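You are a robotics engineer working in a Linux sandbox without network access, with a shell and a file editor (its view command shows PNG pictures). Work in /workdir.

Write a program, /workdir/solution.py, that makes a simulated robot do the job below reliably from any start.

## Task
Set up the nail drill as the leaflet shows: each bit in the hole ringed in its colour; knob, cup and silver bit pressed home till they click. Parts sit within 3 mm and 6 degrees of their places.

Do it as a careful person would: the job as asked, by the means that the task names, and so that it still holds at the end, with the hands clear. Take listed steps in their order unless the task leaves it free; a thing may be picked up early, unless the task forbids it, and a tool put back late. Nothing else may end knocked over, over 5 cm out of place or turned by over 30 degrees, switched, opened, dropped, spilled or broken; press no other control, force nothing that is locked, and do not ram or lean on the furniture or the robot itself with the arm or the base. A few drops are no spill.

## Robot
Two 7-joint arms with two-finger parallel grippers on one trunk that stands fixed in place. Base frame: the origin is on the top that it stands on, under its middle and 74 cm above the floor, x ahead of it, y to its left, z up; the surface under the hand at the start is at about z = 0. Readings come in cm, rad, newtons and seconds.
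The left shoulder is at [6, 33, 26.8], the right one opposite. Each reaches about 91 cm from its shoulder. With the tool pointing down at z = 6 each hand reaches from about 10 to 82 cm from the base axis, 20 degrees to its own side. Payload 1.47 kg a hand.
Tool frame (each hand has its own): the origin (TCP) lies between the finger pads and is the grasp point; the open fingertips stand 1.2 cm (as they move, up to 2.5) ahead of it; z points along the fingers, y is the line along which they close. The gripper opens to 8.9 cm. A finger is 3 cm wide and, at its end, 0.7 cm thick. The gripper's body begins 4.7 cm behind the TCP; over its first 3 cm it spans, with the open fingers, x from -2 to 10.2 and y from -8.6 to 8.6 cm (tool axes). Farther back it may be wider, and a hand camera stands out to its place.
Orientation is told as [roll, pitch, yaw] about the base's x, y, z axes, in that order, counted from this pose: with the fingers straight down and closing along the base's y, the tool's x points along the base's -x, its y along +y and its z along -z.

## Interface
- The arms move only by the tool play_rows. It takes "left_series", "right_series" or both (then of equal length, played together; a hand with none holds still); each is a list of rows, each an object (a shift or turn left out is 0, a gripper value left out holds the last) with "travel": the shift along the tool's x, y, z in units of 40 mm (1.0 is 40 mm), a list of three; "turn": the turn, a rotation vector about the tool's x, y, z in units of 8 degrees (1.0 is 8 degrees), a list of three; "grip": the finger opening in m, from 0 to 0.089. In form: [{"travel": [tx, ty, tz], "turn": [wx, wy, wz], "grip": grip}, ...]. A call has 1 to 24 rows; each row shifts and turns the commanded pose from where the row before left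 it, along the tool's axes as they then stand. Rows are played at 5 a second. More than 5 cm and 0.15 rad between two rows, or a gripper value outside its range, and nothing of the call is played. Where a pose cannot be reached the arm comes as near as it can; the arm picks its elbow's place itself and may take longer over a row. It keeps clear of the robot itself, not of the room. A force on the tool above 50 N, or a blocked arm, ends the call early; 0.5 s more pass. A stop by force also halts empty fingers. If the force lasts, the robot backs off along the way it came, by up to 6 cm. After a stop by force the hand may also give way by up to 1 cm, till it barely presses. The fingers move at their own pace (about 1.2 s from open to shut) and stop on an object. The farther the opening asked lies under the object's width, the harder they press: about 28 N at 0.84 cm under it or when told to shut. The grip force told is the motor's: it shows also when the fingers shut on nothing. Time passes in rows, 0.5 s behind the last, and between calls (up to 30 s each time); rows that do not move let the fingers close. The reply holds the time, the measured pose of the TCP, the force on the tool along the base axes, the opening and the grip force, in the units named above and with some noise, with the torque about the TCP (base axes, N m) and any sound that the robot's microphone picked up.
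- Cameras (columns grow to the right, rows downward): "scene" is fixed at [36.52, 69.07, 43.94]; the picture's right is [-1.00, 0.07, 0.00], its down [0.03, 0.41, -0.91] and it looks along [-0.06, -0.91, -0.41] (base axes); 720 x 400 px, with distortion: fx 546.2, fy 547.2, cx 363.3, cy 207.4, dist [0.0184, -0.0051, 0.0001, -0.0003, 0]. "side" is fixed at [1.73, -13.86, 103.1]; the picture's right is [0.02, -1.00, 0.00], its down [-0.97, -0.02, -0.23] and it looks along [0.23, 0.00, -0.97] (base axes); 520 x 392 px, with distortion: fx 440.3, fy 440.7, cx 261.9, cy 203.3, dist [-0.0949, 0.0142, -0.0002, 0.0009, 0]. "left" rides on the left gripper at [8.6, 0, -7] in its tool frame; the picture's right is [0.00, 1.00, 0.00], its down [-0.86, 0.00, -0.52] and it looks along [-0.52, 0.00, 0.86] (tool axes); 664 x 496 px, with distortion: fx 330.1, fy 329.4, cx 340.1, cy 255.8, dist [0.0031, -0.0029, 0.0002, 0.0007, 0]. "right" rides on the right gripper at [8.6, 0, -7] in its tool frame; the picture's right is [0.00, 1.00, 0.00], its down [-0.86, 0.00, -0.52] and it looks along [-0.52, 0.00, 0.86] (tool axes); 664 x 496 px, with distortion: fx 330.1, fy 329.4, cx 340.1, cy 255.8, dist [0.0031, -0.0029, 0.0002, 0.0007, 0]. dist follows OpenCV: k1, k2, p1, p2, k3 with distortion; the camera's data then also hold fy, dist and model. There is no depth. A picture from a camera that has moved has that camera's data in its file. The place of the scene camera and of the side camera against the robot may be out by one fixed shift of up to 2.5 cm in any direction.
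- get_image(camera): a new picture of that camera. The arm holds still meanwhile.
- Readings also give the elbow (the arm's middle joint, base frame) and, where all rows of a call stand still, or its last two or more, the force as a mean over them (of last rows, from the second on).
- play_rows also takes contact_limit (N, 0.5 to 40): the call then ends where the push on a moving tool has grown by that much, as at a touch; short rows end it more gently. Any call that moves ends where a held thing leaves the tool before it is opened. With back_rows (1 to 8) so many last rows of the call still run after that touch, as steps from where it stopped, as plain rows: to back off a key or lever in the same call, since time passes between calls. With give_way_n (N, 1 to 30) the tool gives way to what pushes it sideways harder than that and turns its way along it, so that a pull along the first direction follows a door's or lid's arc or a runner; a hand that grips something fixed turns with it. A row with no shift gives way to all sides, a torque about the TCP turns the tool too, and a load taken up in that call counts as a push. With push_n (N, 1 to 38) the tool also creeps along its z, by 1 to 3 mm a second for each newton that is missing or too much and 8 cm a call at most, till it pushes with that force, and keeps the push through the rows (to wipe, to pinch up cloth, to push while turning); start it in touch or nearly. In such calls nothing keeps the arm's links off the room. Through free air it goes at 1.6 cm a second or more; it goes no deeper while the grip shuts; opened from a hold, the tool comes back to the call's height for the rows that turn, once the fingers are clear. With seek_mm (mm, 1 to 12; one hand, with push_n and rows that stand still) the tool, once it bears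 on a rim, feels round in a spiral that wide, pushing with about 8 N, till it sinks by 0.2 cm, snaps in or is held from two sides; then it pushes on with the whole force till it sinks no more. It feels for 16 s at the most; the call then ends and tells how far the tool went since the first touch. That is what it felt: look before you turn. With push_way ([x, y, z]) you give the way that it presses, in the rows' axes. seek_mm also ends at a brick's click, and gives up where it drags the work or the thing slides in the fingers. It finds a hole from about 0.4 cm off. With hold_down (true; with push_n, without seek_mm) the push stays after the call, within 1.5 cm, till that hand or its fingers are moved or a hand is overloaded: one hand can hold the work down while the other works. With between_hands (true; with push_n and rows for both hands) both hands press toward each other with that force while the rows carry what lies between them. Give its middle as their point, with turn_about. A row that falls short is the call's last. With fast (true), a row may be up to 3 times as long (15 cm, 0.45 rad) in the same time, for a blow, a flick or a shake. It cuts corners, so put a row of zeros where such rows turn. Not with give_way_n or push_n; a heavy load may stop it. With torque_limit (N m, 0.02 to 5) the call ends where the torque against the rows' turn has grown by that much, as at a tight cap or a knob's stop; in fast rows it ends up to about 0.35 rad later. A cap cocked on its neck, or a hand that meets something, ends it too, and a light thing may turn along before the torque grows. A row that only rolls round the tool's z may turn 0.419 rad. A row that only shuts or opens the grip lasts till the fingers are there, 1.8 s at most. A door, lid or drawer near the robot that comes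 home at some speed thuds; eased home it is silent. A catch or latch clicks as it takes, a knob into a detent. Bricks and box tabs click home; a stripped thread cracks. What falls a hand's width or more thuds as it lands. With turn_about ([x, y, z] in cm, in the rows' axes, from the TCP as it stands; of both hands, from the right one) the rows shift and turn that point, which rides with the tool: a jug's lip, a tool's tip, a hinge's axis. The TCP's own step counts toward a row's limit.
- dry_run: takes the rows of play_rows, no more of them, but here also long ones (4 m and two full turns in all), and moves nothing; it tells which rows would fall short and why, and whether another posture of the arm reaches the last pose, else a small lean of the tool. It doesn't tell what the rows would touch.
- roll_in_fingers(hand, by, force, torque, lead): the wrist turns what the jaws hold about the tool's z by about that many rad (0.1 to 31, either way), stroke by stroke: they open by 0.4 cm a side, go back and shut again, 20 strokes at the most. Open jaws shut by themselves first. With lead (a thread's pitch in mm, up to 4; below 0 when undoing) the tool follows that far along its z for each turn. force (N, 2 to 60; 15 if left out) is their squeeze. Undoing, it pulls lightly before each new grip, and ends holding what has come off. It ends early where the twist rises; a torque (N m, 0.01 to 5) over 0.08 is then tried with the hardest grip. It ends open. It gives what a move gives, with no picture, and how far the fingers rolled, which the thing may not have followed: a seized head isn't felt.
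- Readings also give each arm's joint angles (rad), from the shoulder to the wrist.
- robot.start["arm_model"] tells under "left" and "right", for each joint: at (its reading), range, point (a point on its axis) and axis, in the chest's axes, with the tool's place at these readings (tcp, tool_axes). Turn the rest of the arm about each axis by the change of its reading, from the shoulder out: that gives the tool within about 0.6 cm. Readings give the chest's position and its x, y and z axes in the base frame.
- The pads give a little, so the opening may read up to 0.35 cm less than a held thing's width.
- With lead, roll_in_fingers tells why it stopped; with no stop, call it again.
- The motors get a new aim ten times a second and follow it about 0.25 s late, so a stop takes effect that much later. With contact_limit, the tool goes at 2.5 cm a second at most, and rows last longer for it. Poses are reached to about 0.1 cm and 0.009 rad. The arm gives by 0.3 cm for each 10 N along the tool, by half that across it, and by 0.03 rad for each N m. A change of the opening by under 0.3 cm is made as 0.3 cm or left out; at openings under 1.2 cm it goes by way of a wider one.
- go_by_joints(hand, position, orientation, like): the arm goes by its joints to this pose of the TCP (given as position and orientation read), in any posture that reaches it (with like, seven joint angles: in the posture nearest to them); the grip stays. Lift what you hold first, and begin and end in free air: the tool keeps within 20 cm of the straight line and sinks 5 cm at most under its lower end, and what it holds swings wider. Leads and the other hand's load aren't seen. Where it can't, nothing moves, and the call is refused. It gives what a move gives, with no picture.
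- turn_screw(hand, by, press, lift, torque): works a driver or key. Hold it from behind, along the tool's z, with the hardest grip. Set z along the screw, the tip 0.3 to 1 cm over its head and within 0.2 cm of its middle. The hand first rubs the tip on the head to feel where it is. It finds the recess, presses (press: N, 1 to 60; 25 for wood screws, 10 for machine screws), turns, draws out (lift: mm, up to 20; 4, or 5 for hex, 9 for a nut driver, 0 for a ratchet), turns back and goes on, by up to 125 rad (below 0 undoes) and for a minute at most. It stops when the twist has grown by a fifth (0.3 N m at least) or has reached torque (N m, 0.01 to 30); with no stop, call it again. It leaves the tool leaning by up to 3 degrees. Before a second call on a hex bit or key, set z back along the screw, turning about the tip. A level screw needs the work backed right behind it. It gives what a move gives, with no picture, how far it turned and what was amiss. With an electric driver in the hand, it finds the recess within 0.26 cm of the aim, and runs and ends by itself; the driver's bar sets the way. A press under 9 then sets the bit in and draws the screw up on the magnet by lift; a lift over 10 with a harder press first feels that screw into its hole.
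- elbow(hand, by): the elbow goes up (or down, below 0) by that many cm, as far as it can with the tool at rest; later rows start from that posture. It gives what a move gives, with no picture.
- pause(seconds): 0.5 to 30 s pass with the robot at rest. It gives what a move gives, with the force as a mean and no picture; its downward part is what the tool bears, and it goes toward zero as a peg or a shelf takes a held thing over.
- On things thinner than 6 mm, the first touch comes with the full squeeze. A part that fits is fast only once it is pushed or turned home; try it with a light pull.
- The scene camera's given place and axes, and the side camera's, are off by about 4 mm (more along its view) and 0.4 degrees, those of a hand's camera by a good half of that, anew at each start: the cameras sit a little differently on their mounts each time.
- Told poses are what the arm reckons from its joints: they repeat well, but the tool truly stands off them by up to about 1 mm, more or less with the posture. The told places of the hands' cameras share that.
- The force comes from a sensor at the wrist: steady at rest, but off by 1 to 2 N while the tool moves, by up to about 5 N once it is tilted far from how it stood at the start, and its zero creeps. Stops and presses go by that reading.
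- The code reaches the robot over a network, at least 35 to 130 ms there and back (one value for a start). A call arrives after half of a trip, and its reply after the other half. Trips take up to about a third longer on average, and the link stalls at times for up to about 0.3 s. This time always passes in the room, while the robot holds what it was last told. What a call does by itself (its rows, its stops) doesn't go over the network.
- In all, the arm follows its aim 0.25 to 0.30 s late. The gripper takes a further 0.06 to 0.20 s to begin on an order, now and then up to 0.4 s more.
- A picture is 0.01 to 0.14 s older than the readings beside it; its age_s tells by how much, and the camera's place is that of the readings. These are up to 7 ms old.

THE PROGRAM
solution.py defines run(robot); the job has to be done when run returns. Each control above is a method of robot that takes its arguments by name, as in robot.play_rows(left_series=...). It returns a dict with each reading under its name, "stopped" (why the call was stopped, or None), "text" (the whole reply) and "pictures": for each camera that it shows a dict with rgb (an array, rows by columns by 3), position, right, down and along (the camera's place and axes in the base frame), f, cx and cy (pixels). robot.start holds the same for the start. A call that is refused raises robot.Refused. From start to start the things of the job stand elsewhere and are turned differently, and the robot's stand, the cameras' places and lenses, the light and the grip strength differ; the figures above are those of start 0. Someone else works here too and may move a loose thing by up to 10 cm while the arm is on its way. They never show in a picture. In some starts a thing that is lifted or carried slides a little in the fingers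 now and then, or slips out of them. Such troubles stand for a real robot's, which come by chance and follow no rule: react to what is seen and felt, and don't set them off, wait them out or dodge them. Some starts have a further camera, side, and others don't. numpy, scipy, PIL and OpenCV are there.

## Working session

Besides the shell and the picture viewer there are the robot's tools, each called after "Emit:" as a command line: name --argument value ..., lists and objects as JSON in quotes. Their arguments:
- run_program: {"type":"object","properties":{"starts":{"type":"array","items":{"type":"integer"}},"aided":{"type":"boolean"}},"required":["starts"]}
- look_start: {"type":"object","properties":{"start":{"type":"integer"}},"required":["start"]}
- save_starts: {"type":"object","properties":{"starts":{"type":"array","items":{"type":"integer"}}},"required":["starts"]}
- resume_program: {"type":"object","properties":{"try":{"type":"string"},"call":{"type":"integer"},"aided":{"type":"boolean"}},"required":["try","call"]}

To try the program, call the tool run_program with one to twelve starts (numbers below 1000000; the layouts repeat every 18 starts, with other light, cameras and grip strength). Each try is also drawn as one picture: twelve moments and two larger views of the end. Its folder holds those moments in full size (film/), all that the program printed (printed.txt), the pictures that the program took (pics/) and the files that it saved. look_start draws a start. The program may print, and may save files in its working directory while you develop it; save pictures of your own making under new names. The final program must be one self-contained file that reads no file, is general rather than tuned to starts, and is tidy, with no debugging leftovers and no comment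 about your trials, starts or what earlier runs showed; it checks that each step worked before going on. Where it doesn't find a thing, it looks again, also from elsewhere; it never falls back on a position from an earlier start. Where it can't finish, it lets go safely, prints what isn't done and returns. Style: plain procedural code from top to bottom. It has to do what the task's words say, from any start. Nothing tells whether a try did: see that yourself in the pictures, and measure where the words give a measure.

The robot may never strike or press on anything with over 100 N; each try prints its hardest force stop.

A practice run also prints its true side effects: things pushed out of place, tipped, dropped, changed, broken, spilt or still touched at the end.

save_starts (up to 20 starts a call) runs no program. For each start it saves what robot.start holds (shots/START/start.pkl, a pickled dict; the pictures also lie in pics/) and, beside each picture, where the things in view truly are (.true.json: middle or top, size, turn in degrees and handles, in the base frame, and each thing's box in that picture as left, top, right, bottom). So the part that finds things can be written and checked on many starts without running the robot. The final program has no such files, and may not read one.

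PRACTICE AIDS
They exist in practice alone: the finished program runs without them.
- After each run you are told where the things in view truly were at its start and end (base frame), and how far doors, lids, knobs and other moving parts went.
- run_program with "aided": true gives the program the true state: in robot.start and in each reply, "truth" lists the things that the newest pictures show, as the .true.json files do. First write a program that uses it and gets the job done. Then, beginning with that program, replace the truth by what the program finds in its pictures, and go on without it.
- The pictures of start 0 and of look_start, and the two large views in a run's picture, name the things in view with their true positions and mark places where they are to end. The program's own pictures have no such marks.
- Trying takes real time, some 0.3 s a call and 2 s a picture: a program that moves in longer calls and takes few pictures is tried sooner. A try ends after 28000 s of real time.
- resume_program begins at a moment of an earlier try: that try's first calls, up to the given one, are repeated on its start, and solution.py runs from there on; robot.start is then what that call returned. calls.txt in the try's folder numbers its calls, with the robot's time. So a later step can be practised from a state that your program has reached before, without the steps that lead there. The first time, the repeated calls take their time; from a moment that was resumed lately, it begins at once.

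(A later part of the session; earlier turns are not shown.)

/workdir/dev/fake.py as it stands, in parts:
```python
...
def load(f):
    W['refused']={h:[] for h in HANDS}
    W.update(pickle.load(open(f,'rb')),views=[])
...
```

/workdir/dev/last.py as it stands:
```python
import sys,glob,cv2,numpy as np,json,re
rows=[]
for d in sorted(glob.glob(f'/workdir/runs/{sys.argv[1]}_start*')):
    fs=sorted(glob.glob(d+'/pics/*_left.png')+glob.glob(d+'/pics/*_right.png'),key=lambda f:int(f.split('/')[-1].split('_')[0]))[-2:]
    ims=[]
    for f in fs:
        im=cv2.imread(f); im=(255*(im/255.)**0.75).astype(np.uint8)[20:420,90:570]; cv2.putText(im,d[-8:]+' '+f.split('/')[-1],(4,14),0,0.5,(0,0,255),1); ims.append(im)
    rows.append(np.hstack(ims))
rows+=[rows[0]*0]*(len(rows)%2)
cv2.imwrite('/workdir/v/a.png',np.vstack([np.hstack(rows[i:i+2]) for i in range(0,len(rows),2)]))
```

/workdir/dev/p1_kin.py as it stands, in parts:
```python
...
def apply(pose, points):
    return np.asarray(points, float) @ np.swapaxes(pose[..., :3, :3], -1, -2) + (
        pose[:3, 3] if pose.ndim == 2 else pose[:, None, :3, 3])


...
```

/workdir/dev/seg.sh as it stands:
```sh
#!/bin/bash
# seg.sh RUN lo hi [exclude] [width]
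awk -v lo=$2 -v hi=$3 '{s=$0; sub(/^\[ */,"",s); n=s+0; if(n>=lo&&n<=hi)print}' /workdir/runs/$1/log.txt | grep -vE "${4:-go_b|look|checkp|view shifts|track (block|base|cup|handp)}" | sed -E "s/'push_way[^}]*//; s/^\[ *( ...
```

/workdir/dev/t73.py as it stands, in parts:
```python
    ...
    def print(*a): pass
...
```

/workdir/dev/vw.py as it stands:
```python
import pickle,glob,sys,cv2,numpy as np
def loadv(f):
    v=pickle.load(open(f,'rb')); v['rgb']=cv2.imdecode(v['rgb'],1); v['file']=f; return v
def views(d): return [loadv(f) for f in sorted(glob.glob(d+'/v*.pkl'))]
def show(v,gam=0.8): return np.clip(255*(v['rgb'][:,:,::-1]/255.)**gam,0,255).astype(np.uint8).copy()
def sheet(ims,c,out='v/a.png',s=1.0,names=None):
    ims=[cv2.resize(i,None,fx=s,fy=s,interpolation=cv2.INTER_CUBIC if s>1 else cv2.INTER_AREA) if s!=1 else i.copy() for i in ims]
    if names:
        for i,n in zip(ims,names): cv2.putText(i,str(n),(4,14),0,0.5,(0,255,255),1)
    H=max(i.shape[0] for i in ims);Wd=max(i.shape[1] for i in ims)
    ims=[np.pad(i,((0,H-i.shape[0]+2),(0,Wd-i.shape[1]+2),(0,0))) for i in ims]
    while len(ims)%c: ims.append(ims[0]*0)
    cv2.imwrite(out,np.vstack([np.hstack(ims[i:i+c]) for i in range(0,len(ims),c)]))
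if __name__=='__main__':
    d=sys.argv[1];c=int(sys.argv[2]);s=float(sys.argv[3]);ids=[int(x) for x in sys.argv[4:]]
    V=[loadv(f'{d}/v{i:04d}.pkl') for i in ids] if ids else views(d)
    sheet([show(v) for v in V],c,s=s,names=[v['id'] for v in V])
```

View /workdir/v/a.png

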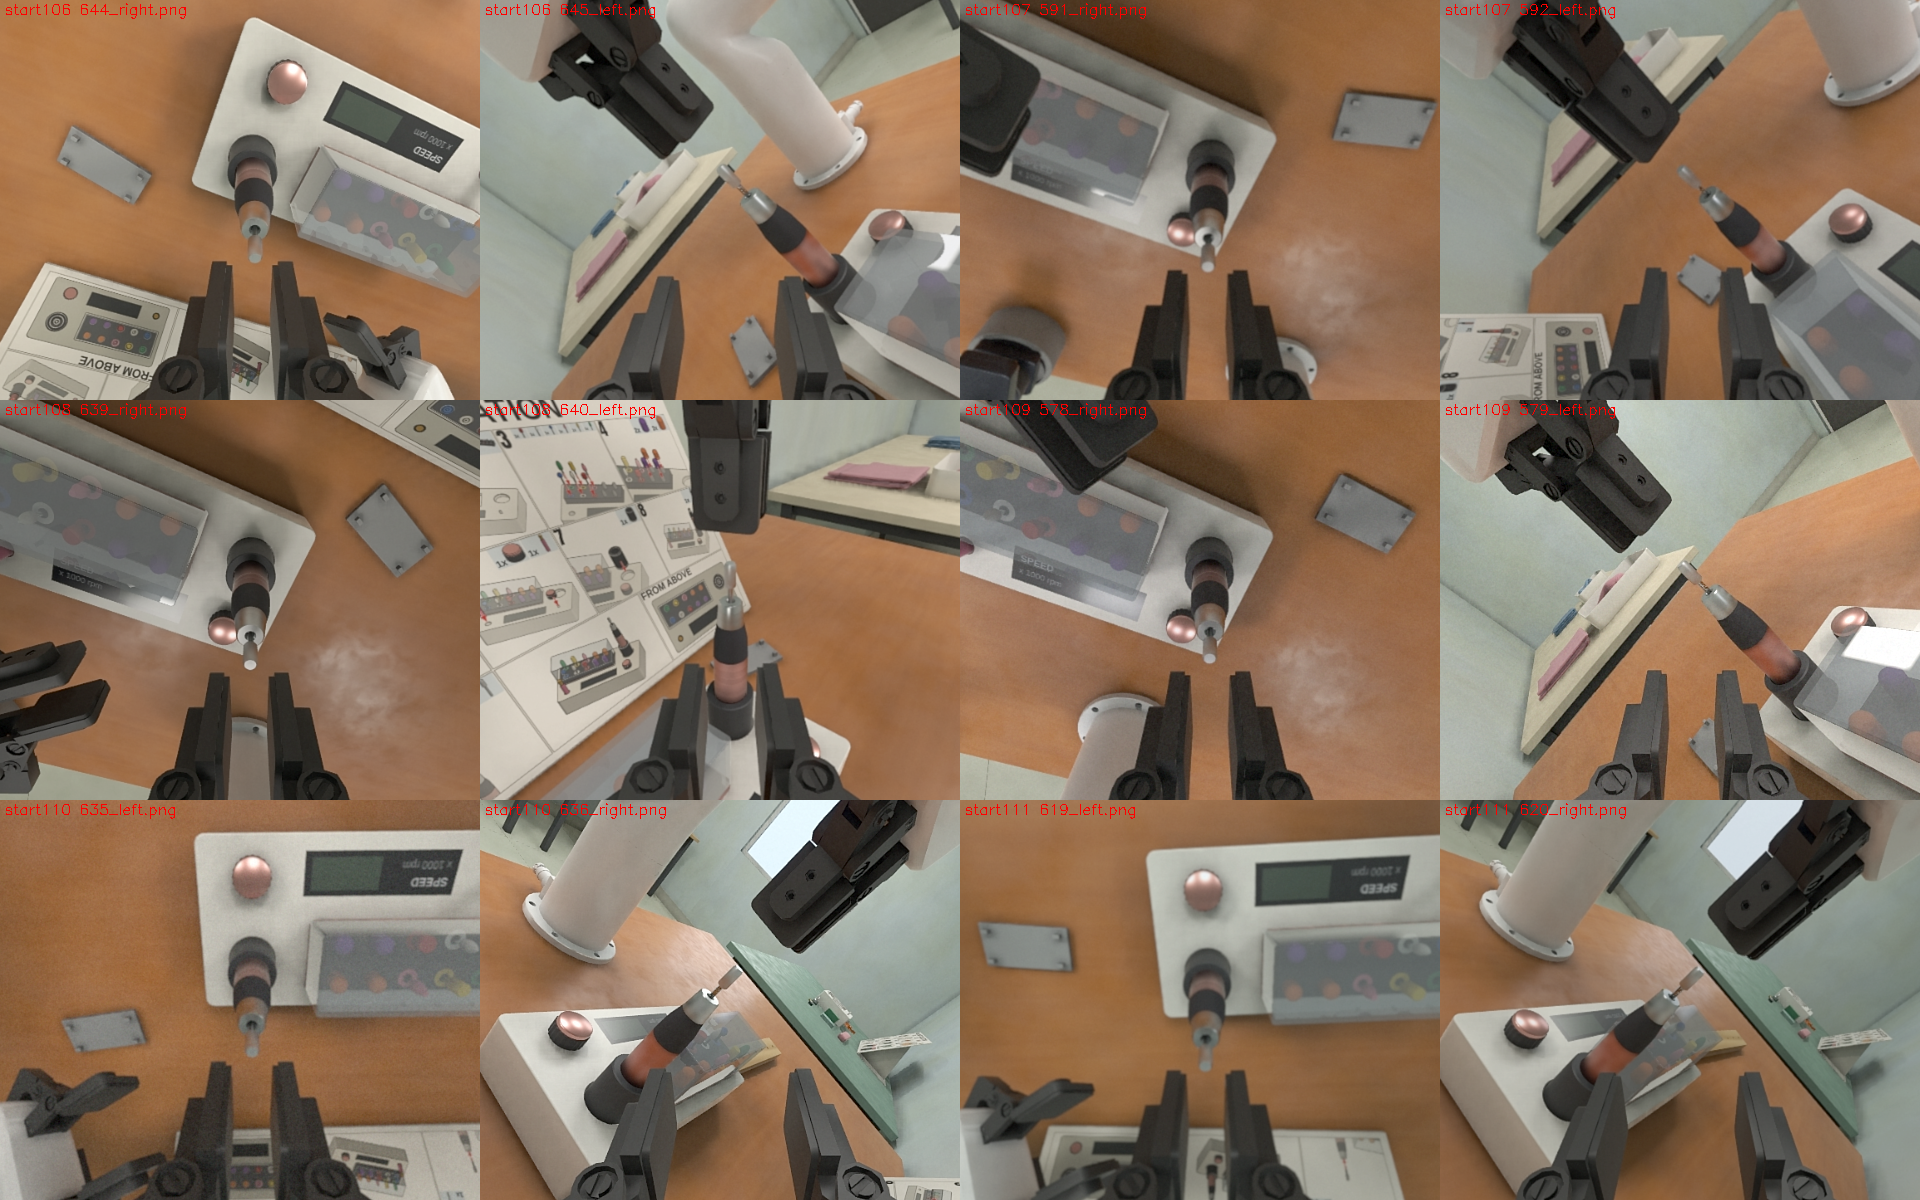

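Emit:
run_program --starts '[112,113,114,115,116,117]' --aided false

```text
start 112: the program ran to its end; ended at 1188 s after 660 calls; force stops 0; side effects: none; picture: runs/033_start112/film.png
truly, at the start (base frame, cm): bit block middle [18.0, 13.1, 1.7], turned -90.0 degrees; green bullet bit middle [34.5, 13.3, 3.0], turned 90.0 degrees; yellow barrel bit middle [34.5, 22.9, 2.8], turned 90.0 degrees; pink cone bit middle [34.5, 6.9, 2.8], turned 90.0 degrees; blue ball bit middle [10.6, -10.9, 0.4], turned 88.0 degrees; white flame bit middle [34.5, 10.1, 2.8], turned 90.0 degrees; red drum bit middle [28.9, 25.6, 0.6], turned 100.0 degrees; wire brush middle [34.5, 3.8, 3.7], turned 90.0 degrees; orange sanding sleeve middle [22.4, -50.8, 1.0], turned 59.0 degrees; orange sanding sleeve middle [15.2, -19.3, 1.0], turned 12.0 degrees; purple sanding sleeve middle [43.8, -31.1, 1.0], turned -147.0 degrees; purple sanding sleeve middle [17.8, -12.5, 1.0], turned 12.0 degrees; clear hood middle [48.1, 19.1, 2.8], turned -160.0 degrees; drill handpiece middle [38.1, -42.6, 1.8], turned 26.0 degrees; speed knob middle [40.1, 6.4, 0.9], turned -81.0 degrees; charging cup middle [43.4, -19.0, 1.8], turned -90.0 degrees
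truly, at the end (base frame, cm): bit block middle [32.2, -11.0, 6.1], turned -88.0 degrees; green bullet bit middle [33.6, -5.2, 7.3], turned -159.0 degrees; yellow barrel bit middle [33.6, -8.2, 7.1], turned 91.0 degrees; pink cone bit middle [33.8, -11.1, 7.1], turned 47.0 degrees; blue ball bit middle [30.4, -5.3, 6.8], turned -52.0 degrees; red drum bit middle [30.7, -11.1, 6.8], turned -81.0 degrees; wire brush middle [26.0, -5.0, 6.3], turned 92.0 degrees; orange sanding sleeve middle [33.9, -16.8, 7.4], turned -107.0 degrees; orange sanding sleeve middle [33.7, -13.9, 7.4], turned 124.0 degrees; purple sanding sleeve middle [30.8, -13.9, 7.4], turned -148.0 degrees; purple sanding sleeve middle [30.9, -16.9, 7.4], turned -122.0 degrees; clear hood middle [32.2, -11.1, 7.8], turned -88.0 degrees; drill handpiece middle [33.0, -23.3, 10.6], turned -145.0 degrees; speed knob middle [26.8, -23.5, 5.9], turned -172.0 degrees; charging cup middle [33.0, -23.3, 6.4], turned -56.0 degrees; silver carbide bit middle [33.0, -23.2, 17.0], turned 47.0 degrees
the left arm was stopped on its way: stopped (left hand): the held thing left the tool; the commanded pose is now the measured one
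the purple sleeve 2 has to be taken anew
the left arm was stopped on its way: stopped (left hand): the held thing left the tool; the commanded pose is now the measured one
the hood has to be taken anew
the hood has to be taken anew
the hood has to be taken anew
the block is not where it was
the cup has to be taken anew
The nail drill is set up.

start 113: the program ran to its end; ended at 955 s after 576 calls; force stops 0; side effects: none; picture: runs/033_start113/film.png
truly, at the start (base frame, cm): bit block middle [7.2, 19.2, 1.7], turned -53.0 degrees; green bullet bit middle [35.2, 32.2, 3.0], turned 97.0 degrees; yellow barrel bit middle [34.1, 41.7, 2.8], turned 97.0 degrees; pink cone bit middle [36.0, 25.9, 2.8], turned 97.0 degrees; blue ball bit middle [34.5, 47.9, 0.4], turned -55.0 degrees; white flame bit middle [35.6, 29.0, 2.8], turned 97.0 degrees; red drum bit middle [45.5, 4.7, 0.6], turned -8.0 degrees; wire brush middle [36.3, 22.8, 3.7], turned 97.0 degrees; orange sanding sleeve middle [17.3, -37.2, 1.0], turned 114.0 degrees; orange sanding sleeve middle [25.0, -20.3, 1.0], turned 117.0 degrees; purple sanding sleeve middle [28.7, -19.5, 1.0], turned 25.0 degrees; clear hood middle [51.6, 27.1, 2.8], turned -9.0 degrees; drill handpiece middle [36.9, -21.2, 1.8], turned 30.0 degrees; speed knob middle [26.4, -32.1, 0.9], turned -163.0 degrees; charging cup middle [16.5, 3.1, 1.8], turned 29.0 degrees; silver carbide bit middle [34.9, 35.4, 2.7], turned 97.0 degrees
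truly, at the end (base frame, cm): bit block middle [32.5, 3.5, 6.1], turned -92.0 degrees; green bullet bit middle [34.1, 9.3, 7.3], turned -24.0 degrees; yellow barrel bit middle [34.1, 6.4, 7.1], turned 1.0 degrees; pink cone bit middle [34.1, 3.4, 7.1], turned 43.0 degrees; blue ball bit middle [31.1, 9.3, 6.8], turned -54.0 degrees; white flame bit middle [31.2, 6.3, 7.1], turned 111.0 degrees; red drum bit middle [31.1, 3.6, 6.8], turned 97.0 degrees; wire brush middle [26.7, 9.9, 6.3], turned 89.0 degrees; orange sanding sleeve middle [33.9, -2.3, 7.4], turned -148.0 degrees; orange sanding sleeve middle [33.9, 0.6, 7.4], turned -119.0 degrees; purple sanding sleeve middle [30.9, -2.3, 7.4], turned -76.0 degrees; purple sanding sleeve middle [31.0, 0.6, 7.4], turned 59.0 degrees; clear hood middle [32.6, 3.4, 7.8], turned -92.0 degrees; drill handpiece middle [32.6, -8.8, 10.6], turned -126.0 degrees; speed knob middle [26.5, -8.7, 5.9], turned -68.0 degrees; charging cup middle [32.7, -8.8, 6.4], turned -80.0 degrees
the blue bit has to be taken anew
the cup has to be taken anew
The nail drill is set up.

start 114: the program ran to its end; ended at 921 s after 545 calls; force stops 0; side effects: none; picture: runs/033_start114/film.png
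truly, at the start (base frame, cm): bit block middle [9.5, 15.7, 1.7], turned 81.0 degrees; green bullet bit middle [38.1, 12.1, 3.0], turned 88.0 degrees; yellow barrel bit middle [38.4, 21.7, 2.8], turned 88.0 degrees; pink cone bit middle [37.9, 5.7, 2.8], turned 88.0 degrees; blue ball bit middle [19.4, 25.0, 0.4], turned -156.0 degrees; white flame bit middle [38.0, 8.9, 2.8], turned 88.0 degrees; red drum bit middle [27.1, 9.4, 0.6], turned -153.0 degrees; wire brush middle [37.8, 2.6, 3.7], turned 88.0 degrees; orange sanding sleeve middle [36.3, -32.9, 1.0], turned 61.0 degrees; orange sanding sleeve middle [15.7, -28.2, 1.0], turned -157.0 degrees; purple sanding sleeve middle [25.4, -30.9, 1.0], turned 70.0 degrees; purple sanding sleeve middle [29.6, -32.0, 1.0], turned 52.0 degrees; clear hood middle [47.2, -0.4, 2.8], turned 96.0 degrees; drill handpiece middle [30.5, -41.8, 1.8], turned -11.0 degrees; speed knob middle [18.4, -8.6, 0.9], turned 46.0 degrees; charging cup middle [17.0, -21.6, 1.8], turned 146.0 degrees
truly, at the end (base frame, cm): bit block middle [32.5, -11.3, 6.1], turned -90.0 degrees; green bullet bit middle [33.9, -5.4, 7.3], turned -1.0 degrees; yellow barrel bit middle [34.1, -8.4, 7.1], turned -180.0 degrees; pink cone bit middle [34.1, -11.3, 7.1], turned 134.0 degrees; blue ball bit middle [31.1, -5.4, 6.8], turned 50.0 degrees; white flame bit middle [31.0, -8.4, 7.1], turned 43.0 degrees; red drum bit middle [31.0, -11.3, 6.8], turned -8.0 degrees; wire brush middle [26.5, -5.0, 6.3], turned 112.0 degrees; orange sanding sleeve middle [34.1, -17.0, 7.4], turned 53.0 degrees; orange sanding sleeve middle [34.1, -14.2, 7.4], turned -107.0 degrees; purple sanding sleeve middle [31.1, -17.1, 7.4], turned 111.0 degrees; purple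 sanding sleeve middle [31.0, -14.2, 7.4], turned 81.0 degrees; clear hood middle [32.6, -11.3, 7.8], turned 90.0 degrees; drill handpiece middle [32.9, -23.5, 10.6], turned -148.0 degrees; speed knob middle [26.7, -23.5, 5.9], turned 84.0 degrees; charging cup middle [32.9, -23.5, 6.4], turned -24.0 degrees
the blue bit has to be taken anew
The nail drill is set up.

start 115: the program ran to its end; ended at 895 s after 545 calls; force stops 0; side effects: none; picture: runs/033_start115/film.png
truly, at the start (base frame, cm): bit block middle [13.3, 10.7, 1.7], turned -37.0 degrees; green bullet bit middle [34.6, 20.6, 3.0], turned 87.0 degrees; yellow barrel bit middle [35.0, 30.2, 2.8], turned 87.0 degrees; pink cone bit middle [34.2, 14.2, 2.8], turned 87.0 degrees; blue ball bit middle [44.5, 7.8, 0.4], turned -93.0 degrees; white flame bit middle [34.4, 17.4, 2.8], turned 87.0 degrees; red drum bit middle [21.8, 24.0, 0.6], turned -3.0 degrees; wire brush middle [34.1, 11.1, 3.7], turned 87.0 degrees; orange sanding sleeve middle [46.5, -8.3, 1.0], turned 86.0 degrees; orange sanding sleeve middle [17.2, -10.7, 1.0], turned 168.0 degrees; purple sanding sleeve middle [33.2, -26.8, 1.0], turned 6.0 degrees; purple sanding sleeve middle [27.3, -26.2, 1.0], turned -31.0 degrees; clear hood middle [48.4, 29.9, 2.8], turned 40.0 degrees; drill handpiece middle [44.8, -23.1, 1.8], turned -2.0 degrees; speed knob middle [42.0, -12.4, 0.9], turned 77.0 degrees; charging cup middle [39.7, -35.1, 1.8], turned 146.0 degrees
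truly, at the end (base frame, cm): bit block middle [32.5, -1.4, 6.1], turned -90.0 degrees; green bullet bit middle [34.0, 4.4, 7.3], turned 179.0 degrees; red drum bit middle [31.0, -1.3, 6.8], turned 100.0 degrees; wire brush middle [26.6, 4.8, 6.3], turned 44.0 degrees; orange sanding sleeve middle [34.0, -7.2, 7.4], turned 73.0 degrees; orange sanding sleeve middle [34.0, -4.3, 7.4], turned -164.0 degrees; purple sanding sleeve middle [31.0, -7.2, 7.4], turned -133.0 degrees; purple sanding sleeve middle [31.0, -4.3, 7.4], turned 5.0 degrees; clear hood middle [32.5, -1.4, 7.8], turned -90.0 degrees; drill handpiece middle [32.9, -13.8, 10.6], turned -123.0 degrees; speed knob middle [26.7, -13.7, 5.9], turned 25.0 degrees; charging cup middle [32.9, -13.7, 6.4], turned -94.0 degrees; silver carbide bit middle [33.0, -13.8, 17.0], turned 49.0 degrees
the block has to be taken anew
The nail drill is set up.

start 116: the program ran to its end; ended at 1028 s after 592 calls; force stops 0; side effects: none; picture: runs/033_start116/film.png
truly, at the start (base frame, cm): bit block middle [9.2, -14.3, 1.7], turned -101.0 degrees; green bullet bit middle [35.5, 14.6, 3.0], turned 94.0 degrees; yellow barrel bit middle [34.9, 24.2, 2.8], turned 94.0 degrees; pink cone bit middle [35.9, 8.3, 2.8], turned 94.0 degrees; blue ball bit middle [25.5, 18.4, 0.4], turned -125.0 degrees; white flame bit middle [35.7, 11.5, 2.8], turned 94.0 degrees; red drum bit middle [25.9, 3.1, 0.6], turned 33.0 degrees; wire brush middle [36.1, 5.2, 3.7], turned 94.0 degrees; orange sanding sleeve middle [42.0, -0.2, 1.0], turned -64.0 degrees; orange sanding sleeve middle [24.5, -34.7, 1.0], turned 153.0 degrees; purple sanding sleeve middle [14.9, -28.6, 1.0], turned 72.0 degrees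; purple sanding sleeve middle [26.8, -42.2, 1.0], turned 109.0 degrees; clear hood middle [48.6, 16.8, 2.8], turned 122.0 degrees; drill handpiece middle [46.2, -41.3, 1.8], turned -7.0 degrees; speed knob middle [45.8, -22.9, 0.9], turned 72.0 degrees; charging cup middle [43.6, -8.6, 1.8], turned 59.0 degrees
truly, at the end (base frame, cm): bit block middle [32.5, -11.2, 6.1], turned -90.0 degrees; green bullet bit middle [34.0, -5.4, 7.3], turned -158.0 degrees; yellow barrel bit middle [34.1, -8.4, 7.1], turned 91.0 degrees; pink cone bit middle [34.0, -11.2, 7.1], turned 45.0 degrees; blue ball bit middle [31.0, -5.3, 6.8], turned 63.0 degrees; white flame bit middle [31.1, -8.4, 7.1], turned 89.0 degrees; red drum bit middle [31.0, -11.2, 6.8], turned 67.0 degrees; wire brush middle [26.5, -5.0, 6.3], turned -44.0 degrees; orange sanding sleeve middle [34.0, -17.0, 7.4], turned -49.0 degrees; orange sanding sleeve middle [34.0, -14.1, 7.4], turned -135.0 degrees; purple sanding sleeve middle [31.0, -14.1, 7.4], turned -44.0 degrees; purple sanding sleeve middle [31.0, -17.0, 7.4], turned 5.0 degrees; clear hood middle [32.5, -11.2, 7.8], turned 90.0 degrees; drill handpiece middle [32.8, -23.6, 10.6], turned -146.0 degrees; speed knob middle [26.7, -23.5, 5.9], turned 54.0 degrees; charging cup middle [32.9, -23.5, 6.4], turned -104.0 degrees
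the left arm was stopped on its way: stopped (left hand): the held thing left the tool; the commanded pose is now the measured one
the cup has to be taken anew
The nail drill is set up.

start 117: the program ran to its end; ended at 964 s after 589 calls; force stops 0; side effects: none; picture: runs/033_start117/film.png
truly, at the start (base frame, cm): bit block middle [22.2, 16.9, 1.7], turned 32.0 degrees; green bullet bit middle [37.4, 11.1, 3.0], turned 86.0 degrees; yellow barrel bit middle [38.1, 20.7, 2.8], turned 86.0 degrees; pink cone bit middle [36.9, 4.7, 2.8], turned 86.0 degrees; blue ball bit middle [20.3, -5.4, 0.4], turned -11.0 degrees; white flame bit middle [37.1, 7.9, 2.8], turned 86.0 degrees; red drum bit middle [27.8, 32.5, 0.6], turned -154.0 degrees; wire brush middle [36.7, 1.6, 3.7], turned 86.0 degrees; orange sanding sleeve middle [42.4, -32.9, 1.0], turned -160.0 degrees; orange sanding sleeve middle [43.4, -8.4, 1.0], turned -99.0 degrees; purple sanding sleeve middle [16.2, -31.4, 1.0], turned 6.0 degrees; purple sanding sleeve middle [14.2, -43.0, 1.0], turned -20.0 degrees; clear hood middle [51.4, 17.9, 2.8], turned -174.0 degrees; drill handpiece middle [34.4, -36.8, 1.8], turned 7.0 degrees; speed knob middle [3.3, -44.1, 0.9], turned 172.0 degrees; charging cup middle [27.6, -45.0, 1.8], turned -104.0 degrees
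truly, at the end (base frame, cm): bit block middle [32.6, -11.2, 6.1], turned -90.0 degrees; green bullet bit middle [34.0, -5.5, 7.3], turned 45.0 degrees; yellow barrel bit middle [34.0, -8.3, 7.1], turned 88.0 degrees; pink cone bit middle [34.0, -11.3, 7.1], turned 45.0 degrees; blue ball bit middle [31.0, -5.3, 6.8], turned -1.0 degrees; red drum bit middle [31.1, -11.2, 6.8], turned 66.0 degrees; wire brush middle [26.5, -5.1, 6.3], turned -135.0 degrees; orange sanding sleeve middle [34.1, -14.0, 7.4], turned -55.0 degrees; orange sanding sleeve middle [34.1, -17.0, 7.4], turned -86.0 degrees; purple sanding sleeve middle [31.1, -14.1, 7.4], turned -104.0 degrees; purple sanding sleeve middle [31.1, -17.0, 7.4], turned -6.0 degrees; clear hood middle [32.5, -11.2, 7.8], turned -90.0 degrees; drill handpiece middle [33.1, -23.6, 10.6], turned -145.0 degrees; speed knob middle [26.8, -23.6, 5.9], turned 87.0 degrees; charging cup middle [33.0, -23.5, 6.4], turned -111.0 degrees; silver carbide bit middle [33.1, -23.6, 17.0], turned 23.0 degrees
the fingers did not close on the orange sleeve 1
the orange sleeve 1 is not where it was
The nail drill is set up.
```

```bash
cd /workdir && python dev/last.py 033 && cp v/a.png v/b.png && cat > dev/blk.py <<'E'
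import sys,glob,cv2,numpy as np,json
rows=[]
for a in sys.argv[1:]:
    d,x,y=a.split(':'); P=np.array([float(x),float(y),8.0]); C=[]
    fs=sorted(glob.glob(f'/workdir/runs/{d}/pics/*_left.png')+glob.glob(f'/workdir/runs/{d}/pics/*_right.png'),key=lambda f:int(f.split('/')[-1].split('_')[0]))
    for f in fs[int(len(fs)*0.55):]:
        c=json.load(open(f[:-4]+'.json')); v=P-c['position']; z=v@c['along']
        if z<5: continue
        u=np.array([v@c['right'],v@c['down']])/z*c['f']+(c['cx'],c['cy'])
        if 120<u[0]<540 and 90<u[1]<270 and z<32: C.append((f,u,z))
    ims=[]
    for f,u,z in [C[i] for i in np.linspace(0,len(C)-1,5).astype(int)]:
        s=380/(19*330/z); M=np.array([[s,0,190-s*u[0]],[0,s,190-s*u[1]]])
        im=cv2.warpAffine((255*(cv2.imread(f)/255.)**0.75).astype(np.uint8),M,(380,380),flags=cv2.INTER_CUBIC); cv2.putText(im,d[-8:]+' '+f.split('/')[-1],(4,14),0,0.5,(0,0,255),1); ims.append(im)
    rows.append(np.hstack(ims))
cv2.imwrite('/workdir/v/a.png',np.vstack(rows))
E
python dev/blk.py 032_start106:27.5:3.9 033_start112:32.2:-11 033_start115:32.5:-1.4 033_start117:32.6:-11.2
```

```text
(no output)
```

View /workdir/v/a.png

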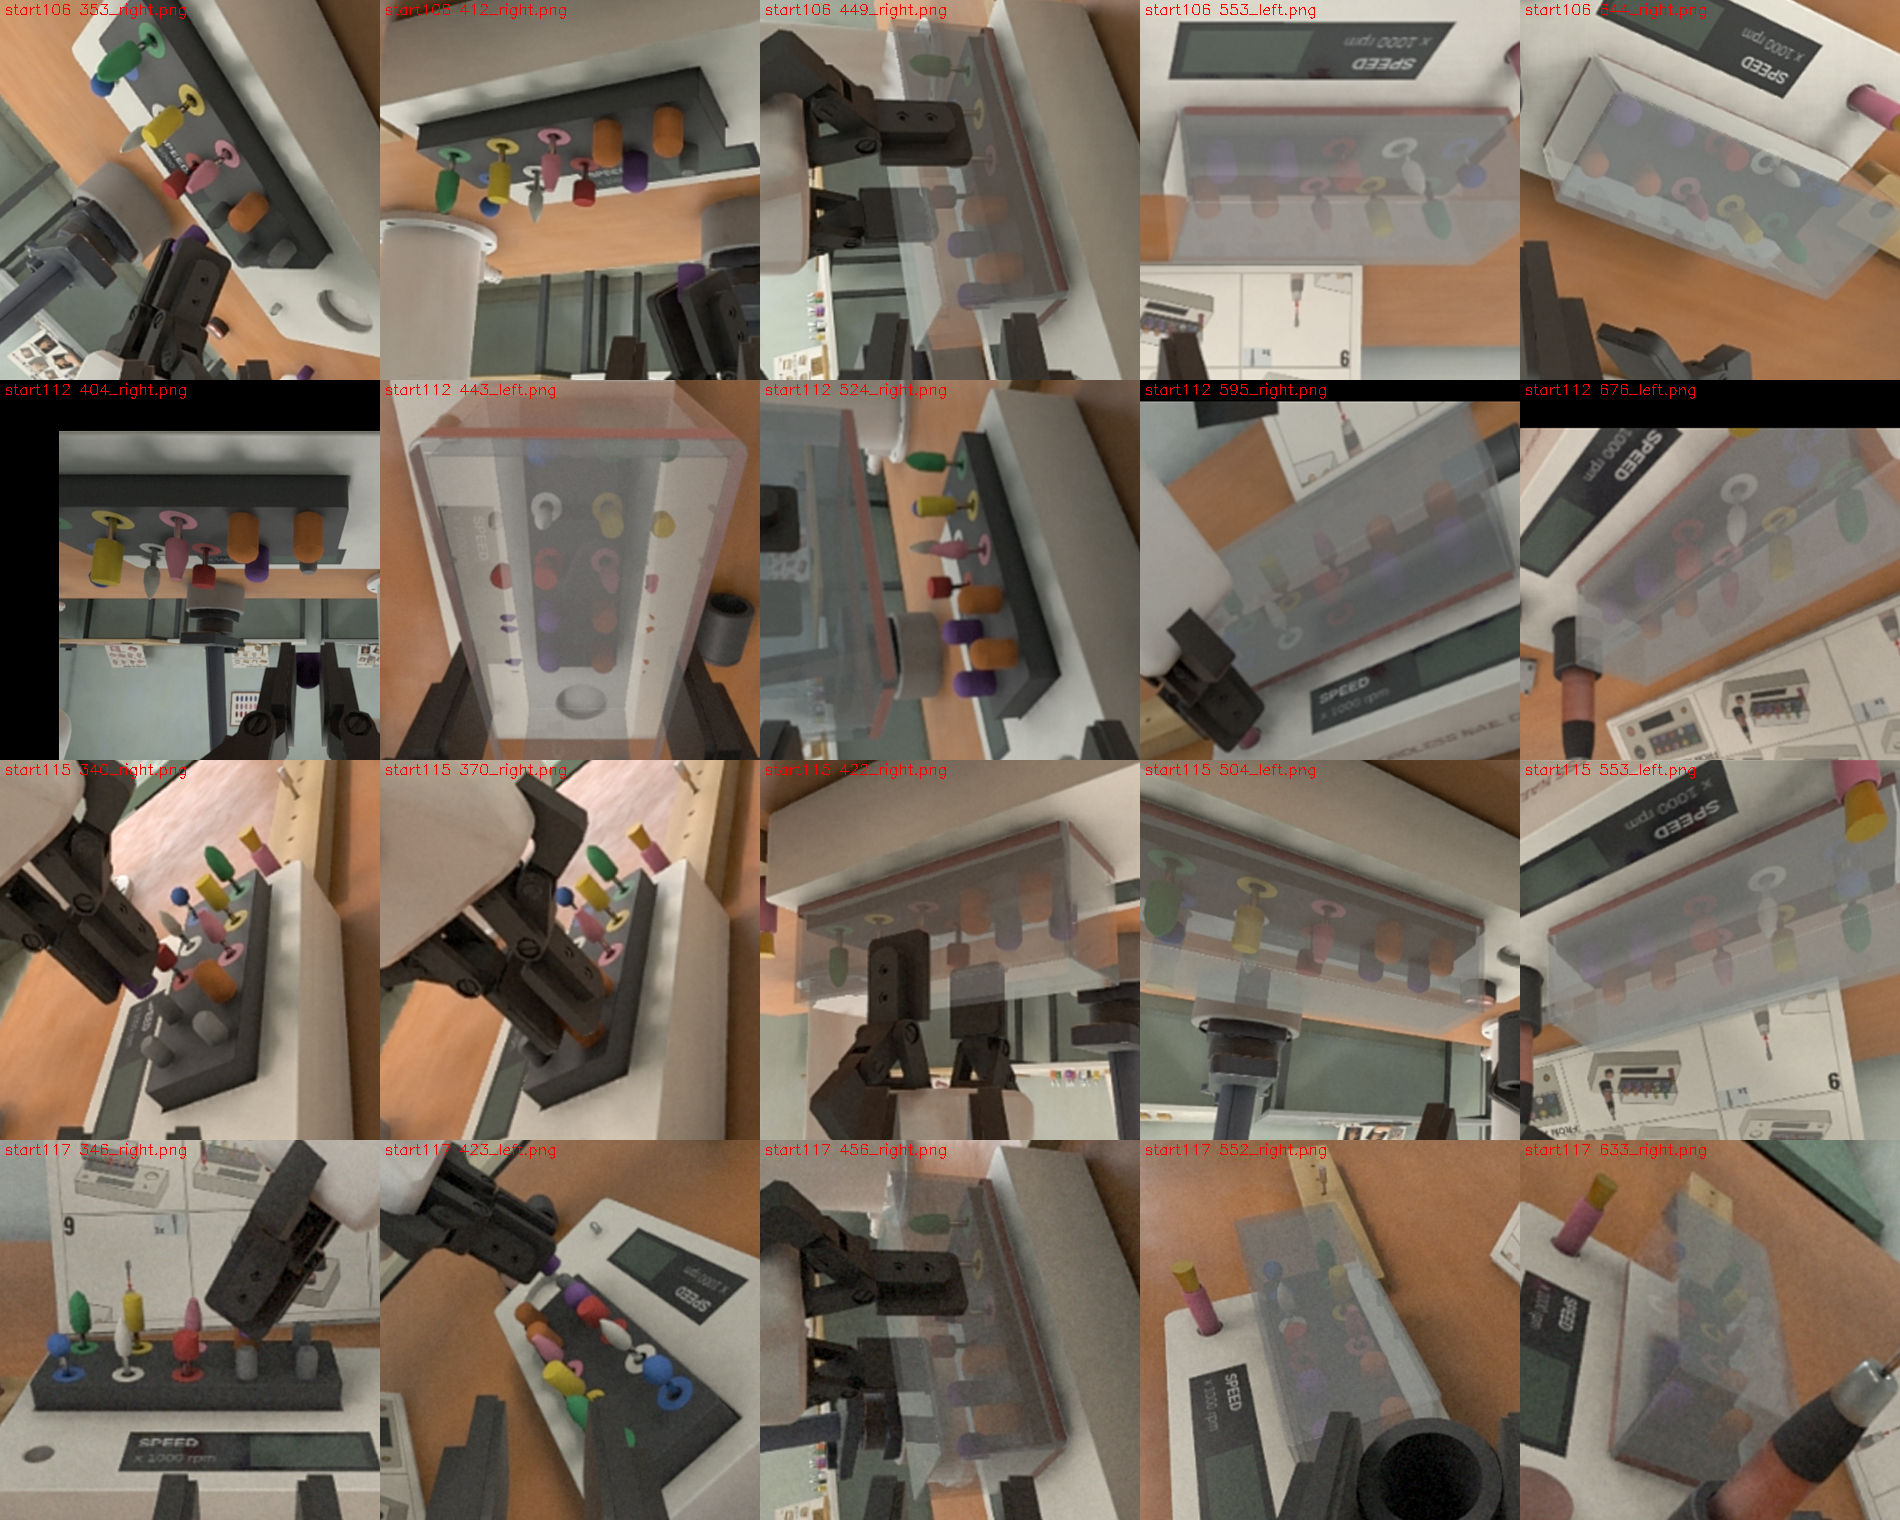

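View /workdir/v/b.png

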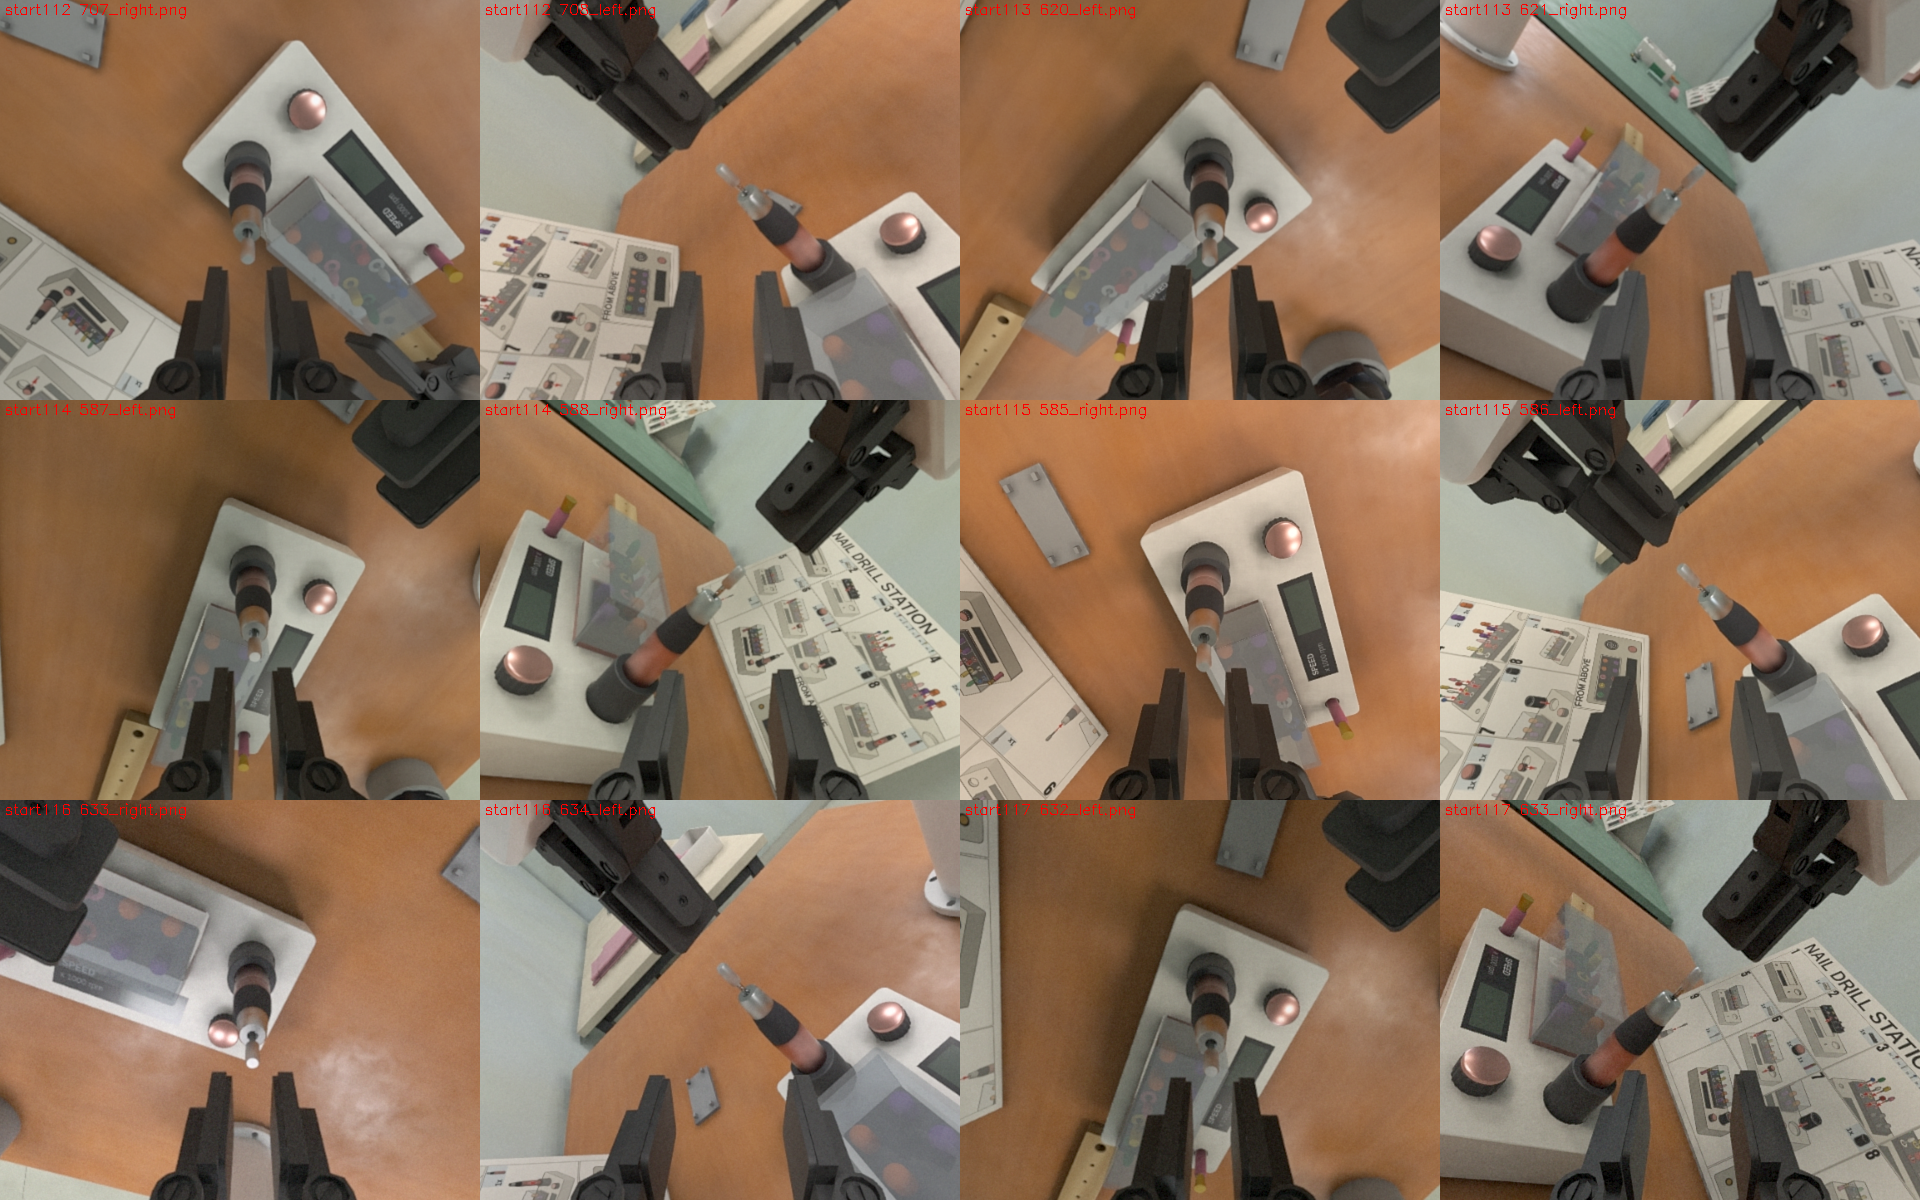

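```bash
cd /workdir && python - <<'E'
import json,glob
for n in (16,17,3,4,5,7):
    for f in glob.glob(f'shots/{n}/pics/*scene.true.json'):
        T=json.load(open(f)); T=T if isinstance(T,list) else T.get('things',T)
        print(n,[(x['name'],x['centre'],x['yaw']) for x in T if x['name'] in('nail drill base','bit strip')])
E
cat > dev/t94.py <<'E'
exec(open('/workdir/dev/env.py').read())
import re
for d in sorted(glob.glob('/workdir/runs/02[6-9]_start*')+glob.glob('/workdir/runs/03[01]_start*')):
    cs=sorted(glob.glob(d+'/c*.pkl')); prev=None; out=[]
    for c in cs:
        w=pickle.load(open(c,'rb')); b=w['at'].get('base')
        if b is None: continue
        ends=apply(b,[(-12,0,0),(12,0,0)])[:,:2]
        if prev is not None:
            e=np.linalg.norm(ends-prev[0],axis=1).max()
            if e>0.22: out.append(f'{prev[2]}:{prev[1]} {e:.2f}')
        prev=ends,(w['steps'] or ['end'])[0],c[-8:-4]
    print(d[14:],out)
E
python dev/t94.py | cut -c1-220
```

```text
16 []
17 []
3 []
4 []
5 []
7 []
027_start31 []
027_start32 ['0063:block 0.22']
027_start52 []
027_start56 ['1170:knob 0.25']
027_start62 []
027_start77 ['0036:block 0.44', '0398:knob 0.44']
028_start31 []
029_start36 []
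029_start39 ['0590:knob 0.36']
029_start40 ['0032:block 0.59', '0634:knob 0.26', '0693:cup 0.22']
029_start42 ['0612:knob 1.10', '0718:cup 0.41']
029_start45 ['0908:brush 0.23', '0954:cup 0.37']
029_start51 ['0612:knob 0.47', '0668:cup 0.22']
030_start100 ['0436:cup 0.39']
030_start101 ['0423:cup 0.29']
030_start102 ['0037:block 0.24', '0491:knob 0.35', '0521:brush 0.37', '0567:cup 0.60']
030_start103 ['0385:knob 0.33']
030_start104 ['0429:brush 0.23', '0460:cup 0.28']
030_start105 ['0030:block 0.73', '0391:knob 0.26']
031_start54 []
031_start55 ['0794:handpiece 0.27']
031_start60 []
031_start61 []
031_start63 []
031_start71 ['0625:knob 0.34', '0697:cup 0.34']
```

```bash
cd /workdir && dev/seg.sh 030_start102 567 625 "track|look|go_b" 210 | tail -32; python - <<'E'
import json,glob
for f in glob.glob('shots/16/pics/*.true.json'):
    T=json.load(open(f)); 
    s=json.dumps(T)
    for k in ('nail drill base','bit strip'):
        i=s.find(k); print(f[-22:],s[i:i+110] if i>0 else None)
E
```

```text
591 pick landing [0.03 0.   0.01]
592 play r 1  [19.89, -11.63, 3.11] F [0.2, -0.5, 0.9] w 3.54 g 23.3   
593 play r 6  [19.88, -11.62, 7.58] F [0.0, 0.1, -0.2] w 3.54 g 22.8   
602 watch cost 3.7 of 2.1
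604 view shifts [ 0.03  0.01 -0.14] [-0.08 -0.07  0.09]
604 tumbled 0.65 0.61 -1.0
604 mouth [1.5]
604 part vs seat 0.65 [-0.05  0.24  5.27] z[ 0.02 -0.04  1.  ] yaw112.6
605 play r 1  [64.01, 1.59, 13.21] F [0.1, -0.9, -0.4] w 3.47 g 22.9   
606 play r 7 {cl: 6} [64.05, 1.64, 9.97] F [0.0, -0.7, -0.2] w 3.47 g 23.1   
608 view shifts [ 0.03  0.01 -0.05] [-0.06 -0.12  0.04]
608 mouth [1.52 1.67]
608 part vs seat 0.68 [0.1  0.06 1.57] z[-0. -0.  1.] yaw112.8
609 play r 15 {cl: 7} [64.02, 1.63, 9.11] F [0.5, -0.6, -0.1] w 3.47 g 22.5  STOP row 13
609 inserted to 0.71 short 0.0 of 0.8 [0.09 0.04 0.71] z[-0.01 -0.    1.  ] yaw112.7
610 play r 4 {'push_n': 8, 'seek_mm': 3, } [63.83, 1.57, 8.85] F [4.3, -3.1, 7.4] w 3.47 g 23.4   ['the right tool went since the first touch: [-0.18, -0.08, -0.25]']
610 sought to 0.43 [-0.07 -0.07  0.43] z[-0.01  0.01  1.  ] yaw113.2 ", 'the right tool went since the first touch: [-0.18, -0.08, -0.25]']
612 view shifts [ 0.01  0.   -0.05] [-0.06 -0.09  0.03]
612 mouth [1.39 1.8 ]
612 part vs seat 0.72 [0.08 0.04 0.42] z[-0.04  0.07  1.  ] yaw114.2
613 play r 8 {'push_n': 22, } [63.86, 1.52, 8.6] F [-1.9, -8.0, 21.0] w 3.47 g 22.6   ['heard: snap']
613 pressed 22 to 0.18 ['heard: snap']
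614 play r 1  [63.86, 1.49, 8.59] F [0.2, -0.8, 0.1] w 4.32 g 0.1   
615 play r 1  [63.37, 1.81, 8.45] F [0.3, -0.8, 0.2] w 4.32 g 0.2   
616 play r 4  [63.37, 1.83, 13.07] F [-0.3, -0.4, -0.6] w 4.32 g 0.1   
618 view shifts [ 0.03  0.02 -0.07] [-0.09 -0.04  0.08]
618 PLACED cup 0.7 [-0.09  0.1   0.13] z[-0.03  0.04  1.  ] yaw113.7
618 mouth [1.87 1.77]
618 checkpoint
618 plan handpiece left 0.6 4.0 [-1.84  0.    5.41] z[0.71 0.   0.71] yaw180.0
624 recheck handpiece 0.64 [78.94  8.06  1.8 ] z[ 1.   -0.04  0.  ] yaw87.4 -> [78.81  8.09  1.82] z[ 1.   -0.04  0.  ] yaw87.4
625 play l 2  [80.22, 8.14, 7.56] F [-0.3, 2.7, -1.1] w 4.28 g 0.0   
ics/000_side.true.json None
ics/000_side.true.json None
cs/000_scene.true.json None
cs/000_scene.true.json None
cs/000_right.true.json None
cs/000_right.true.json None
ics/000_left.true.json None
ics/000_left.true.json None
```

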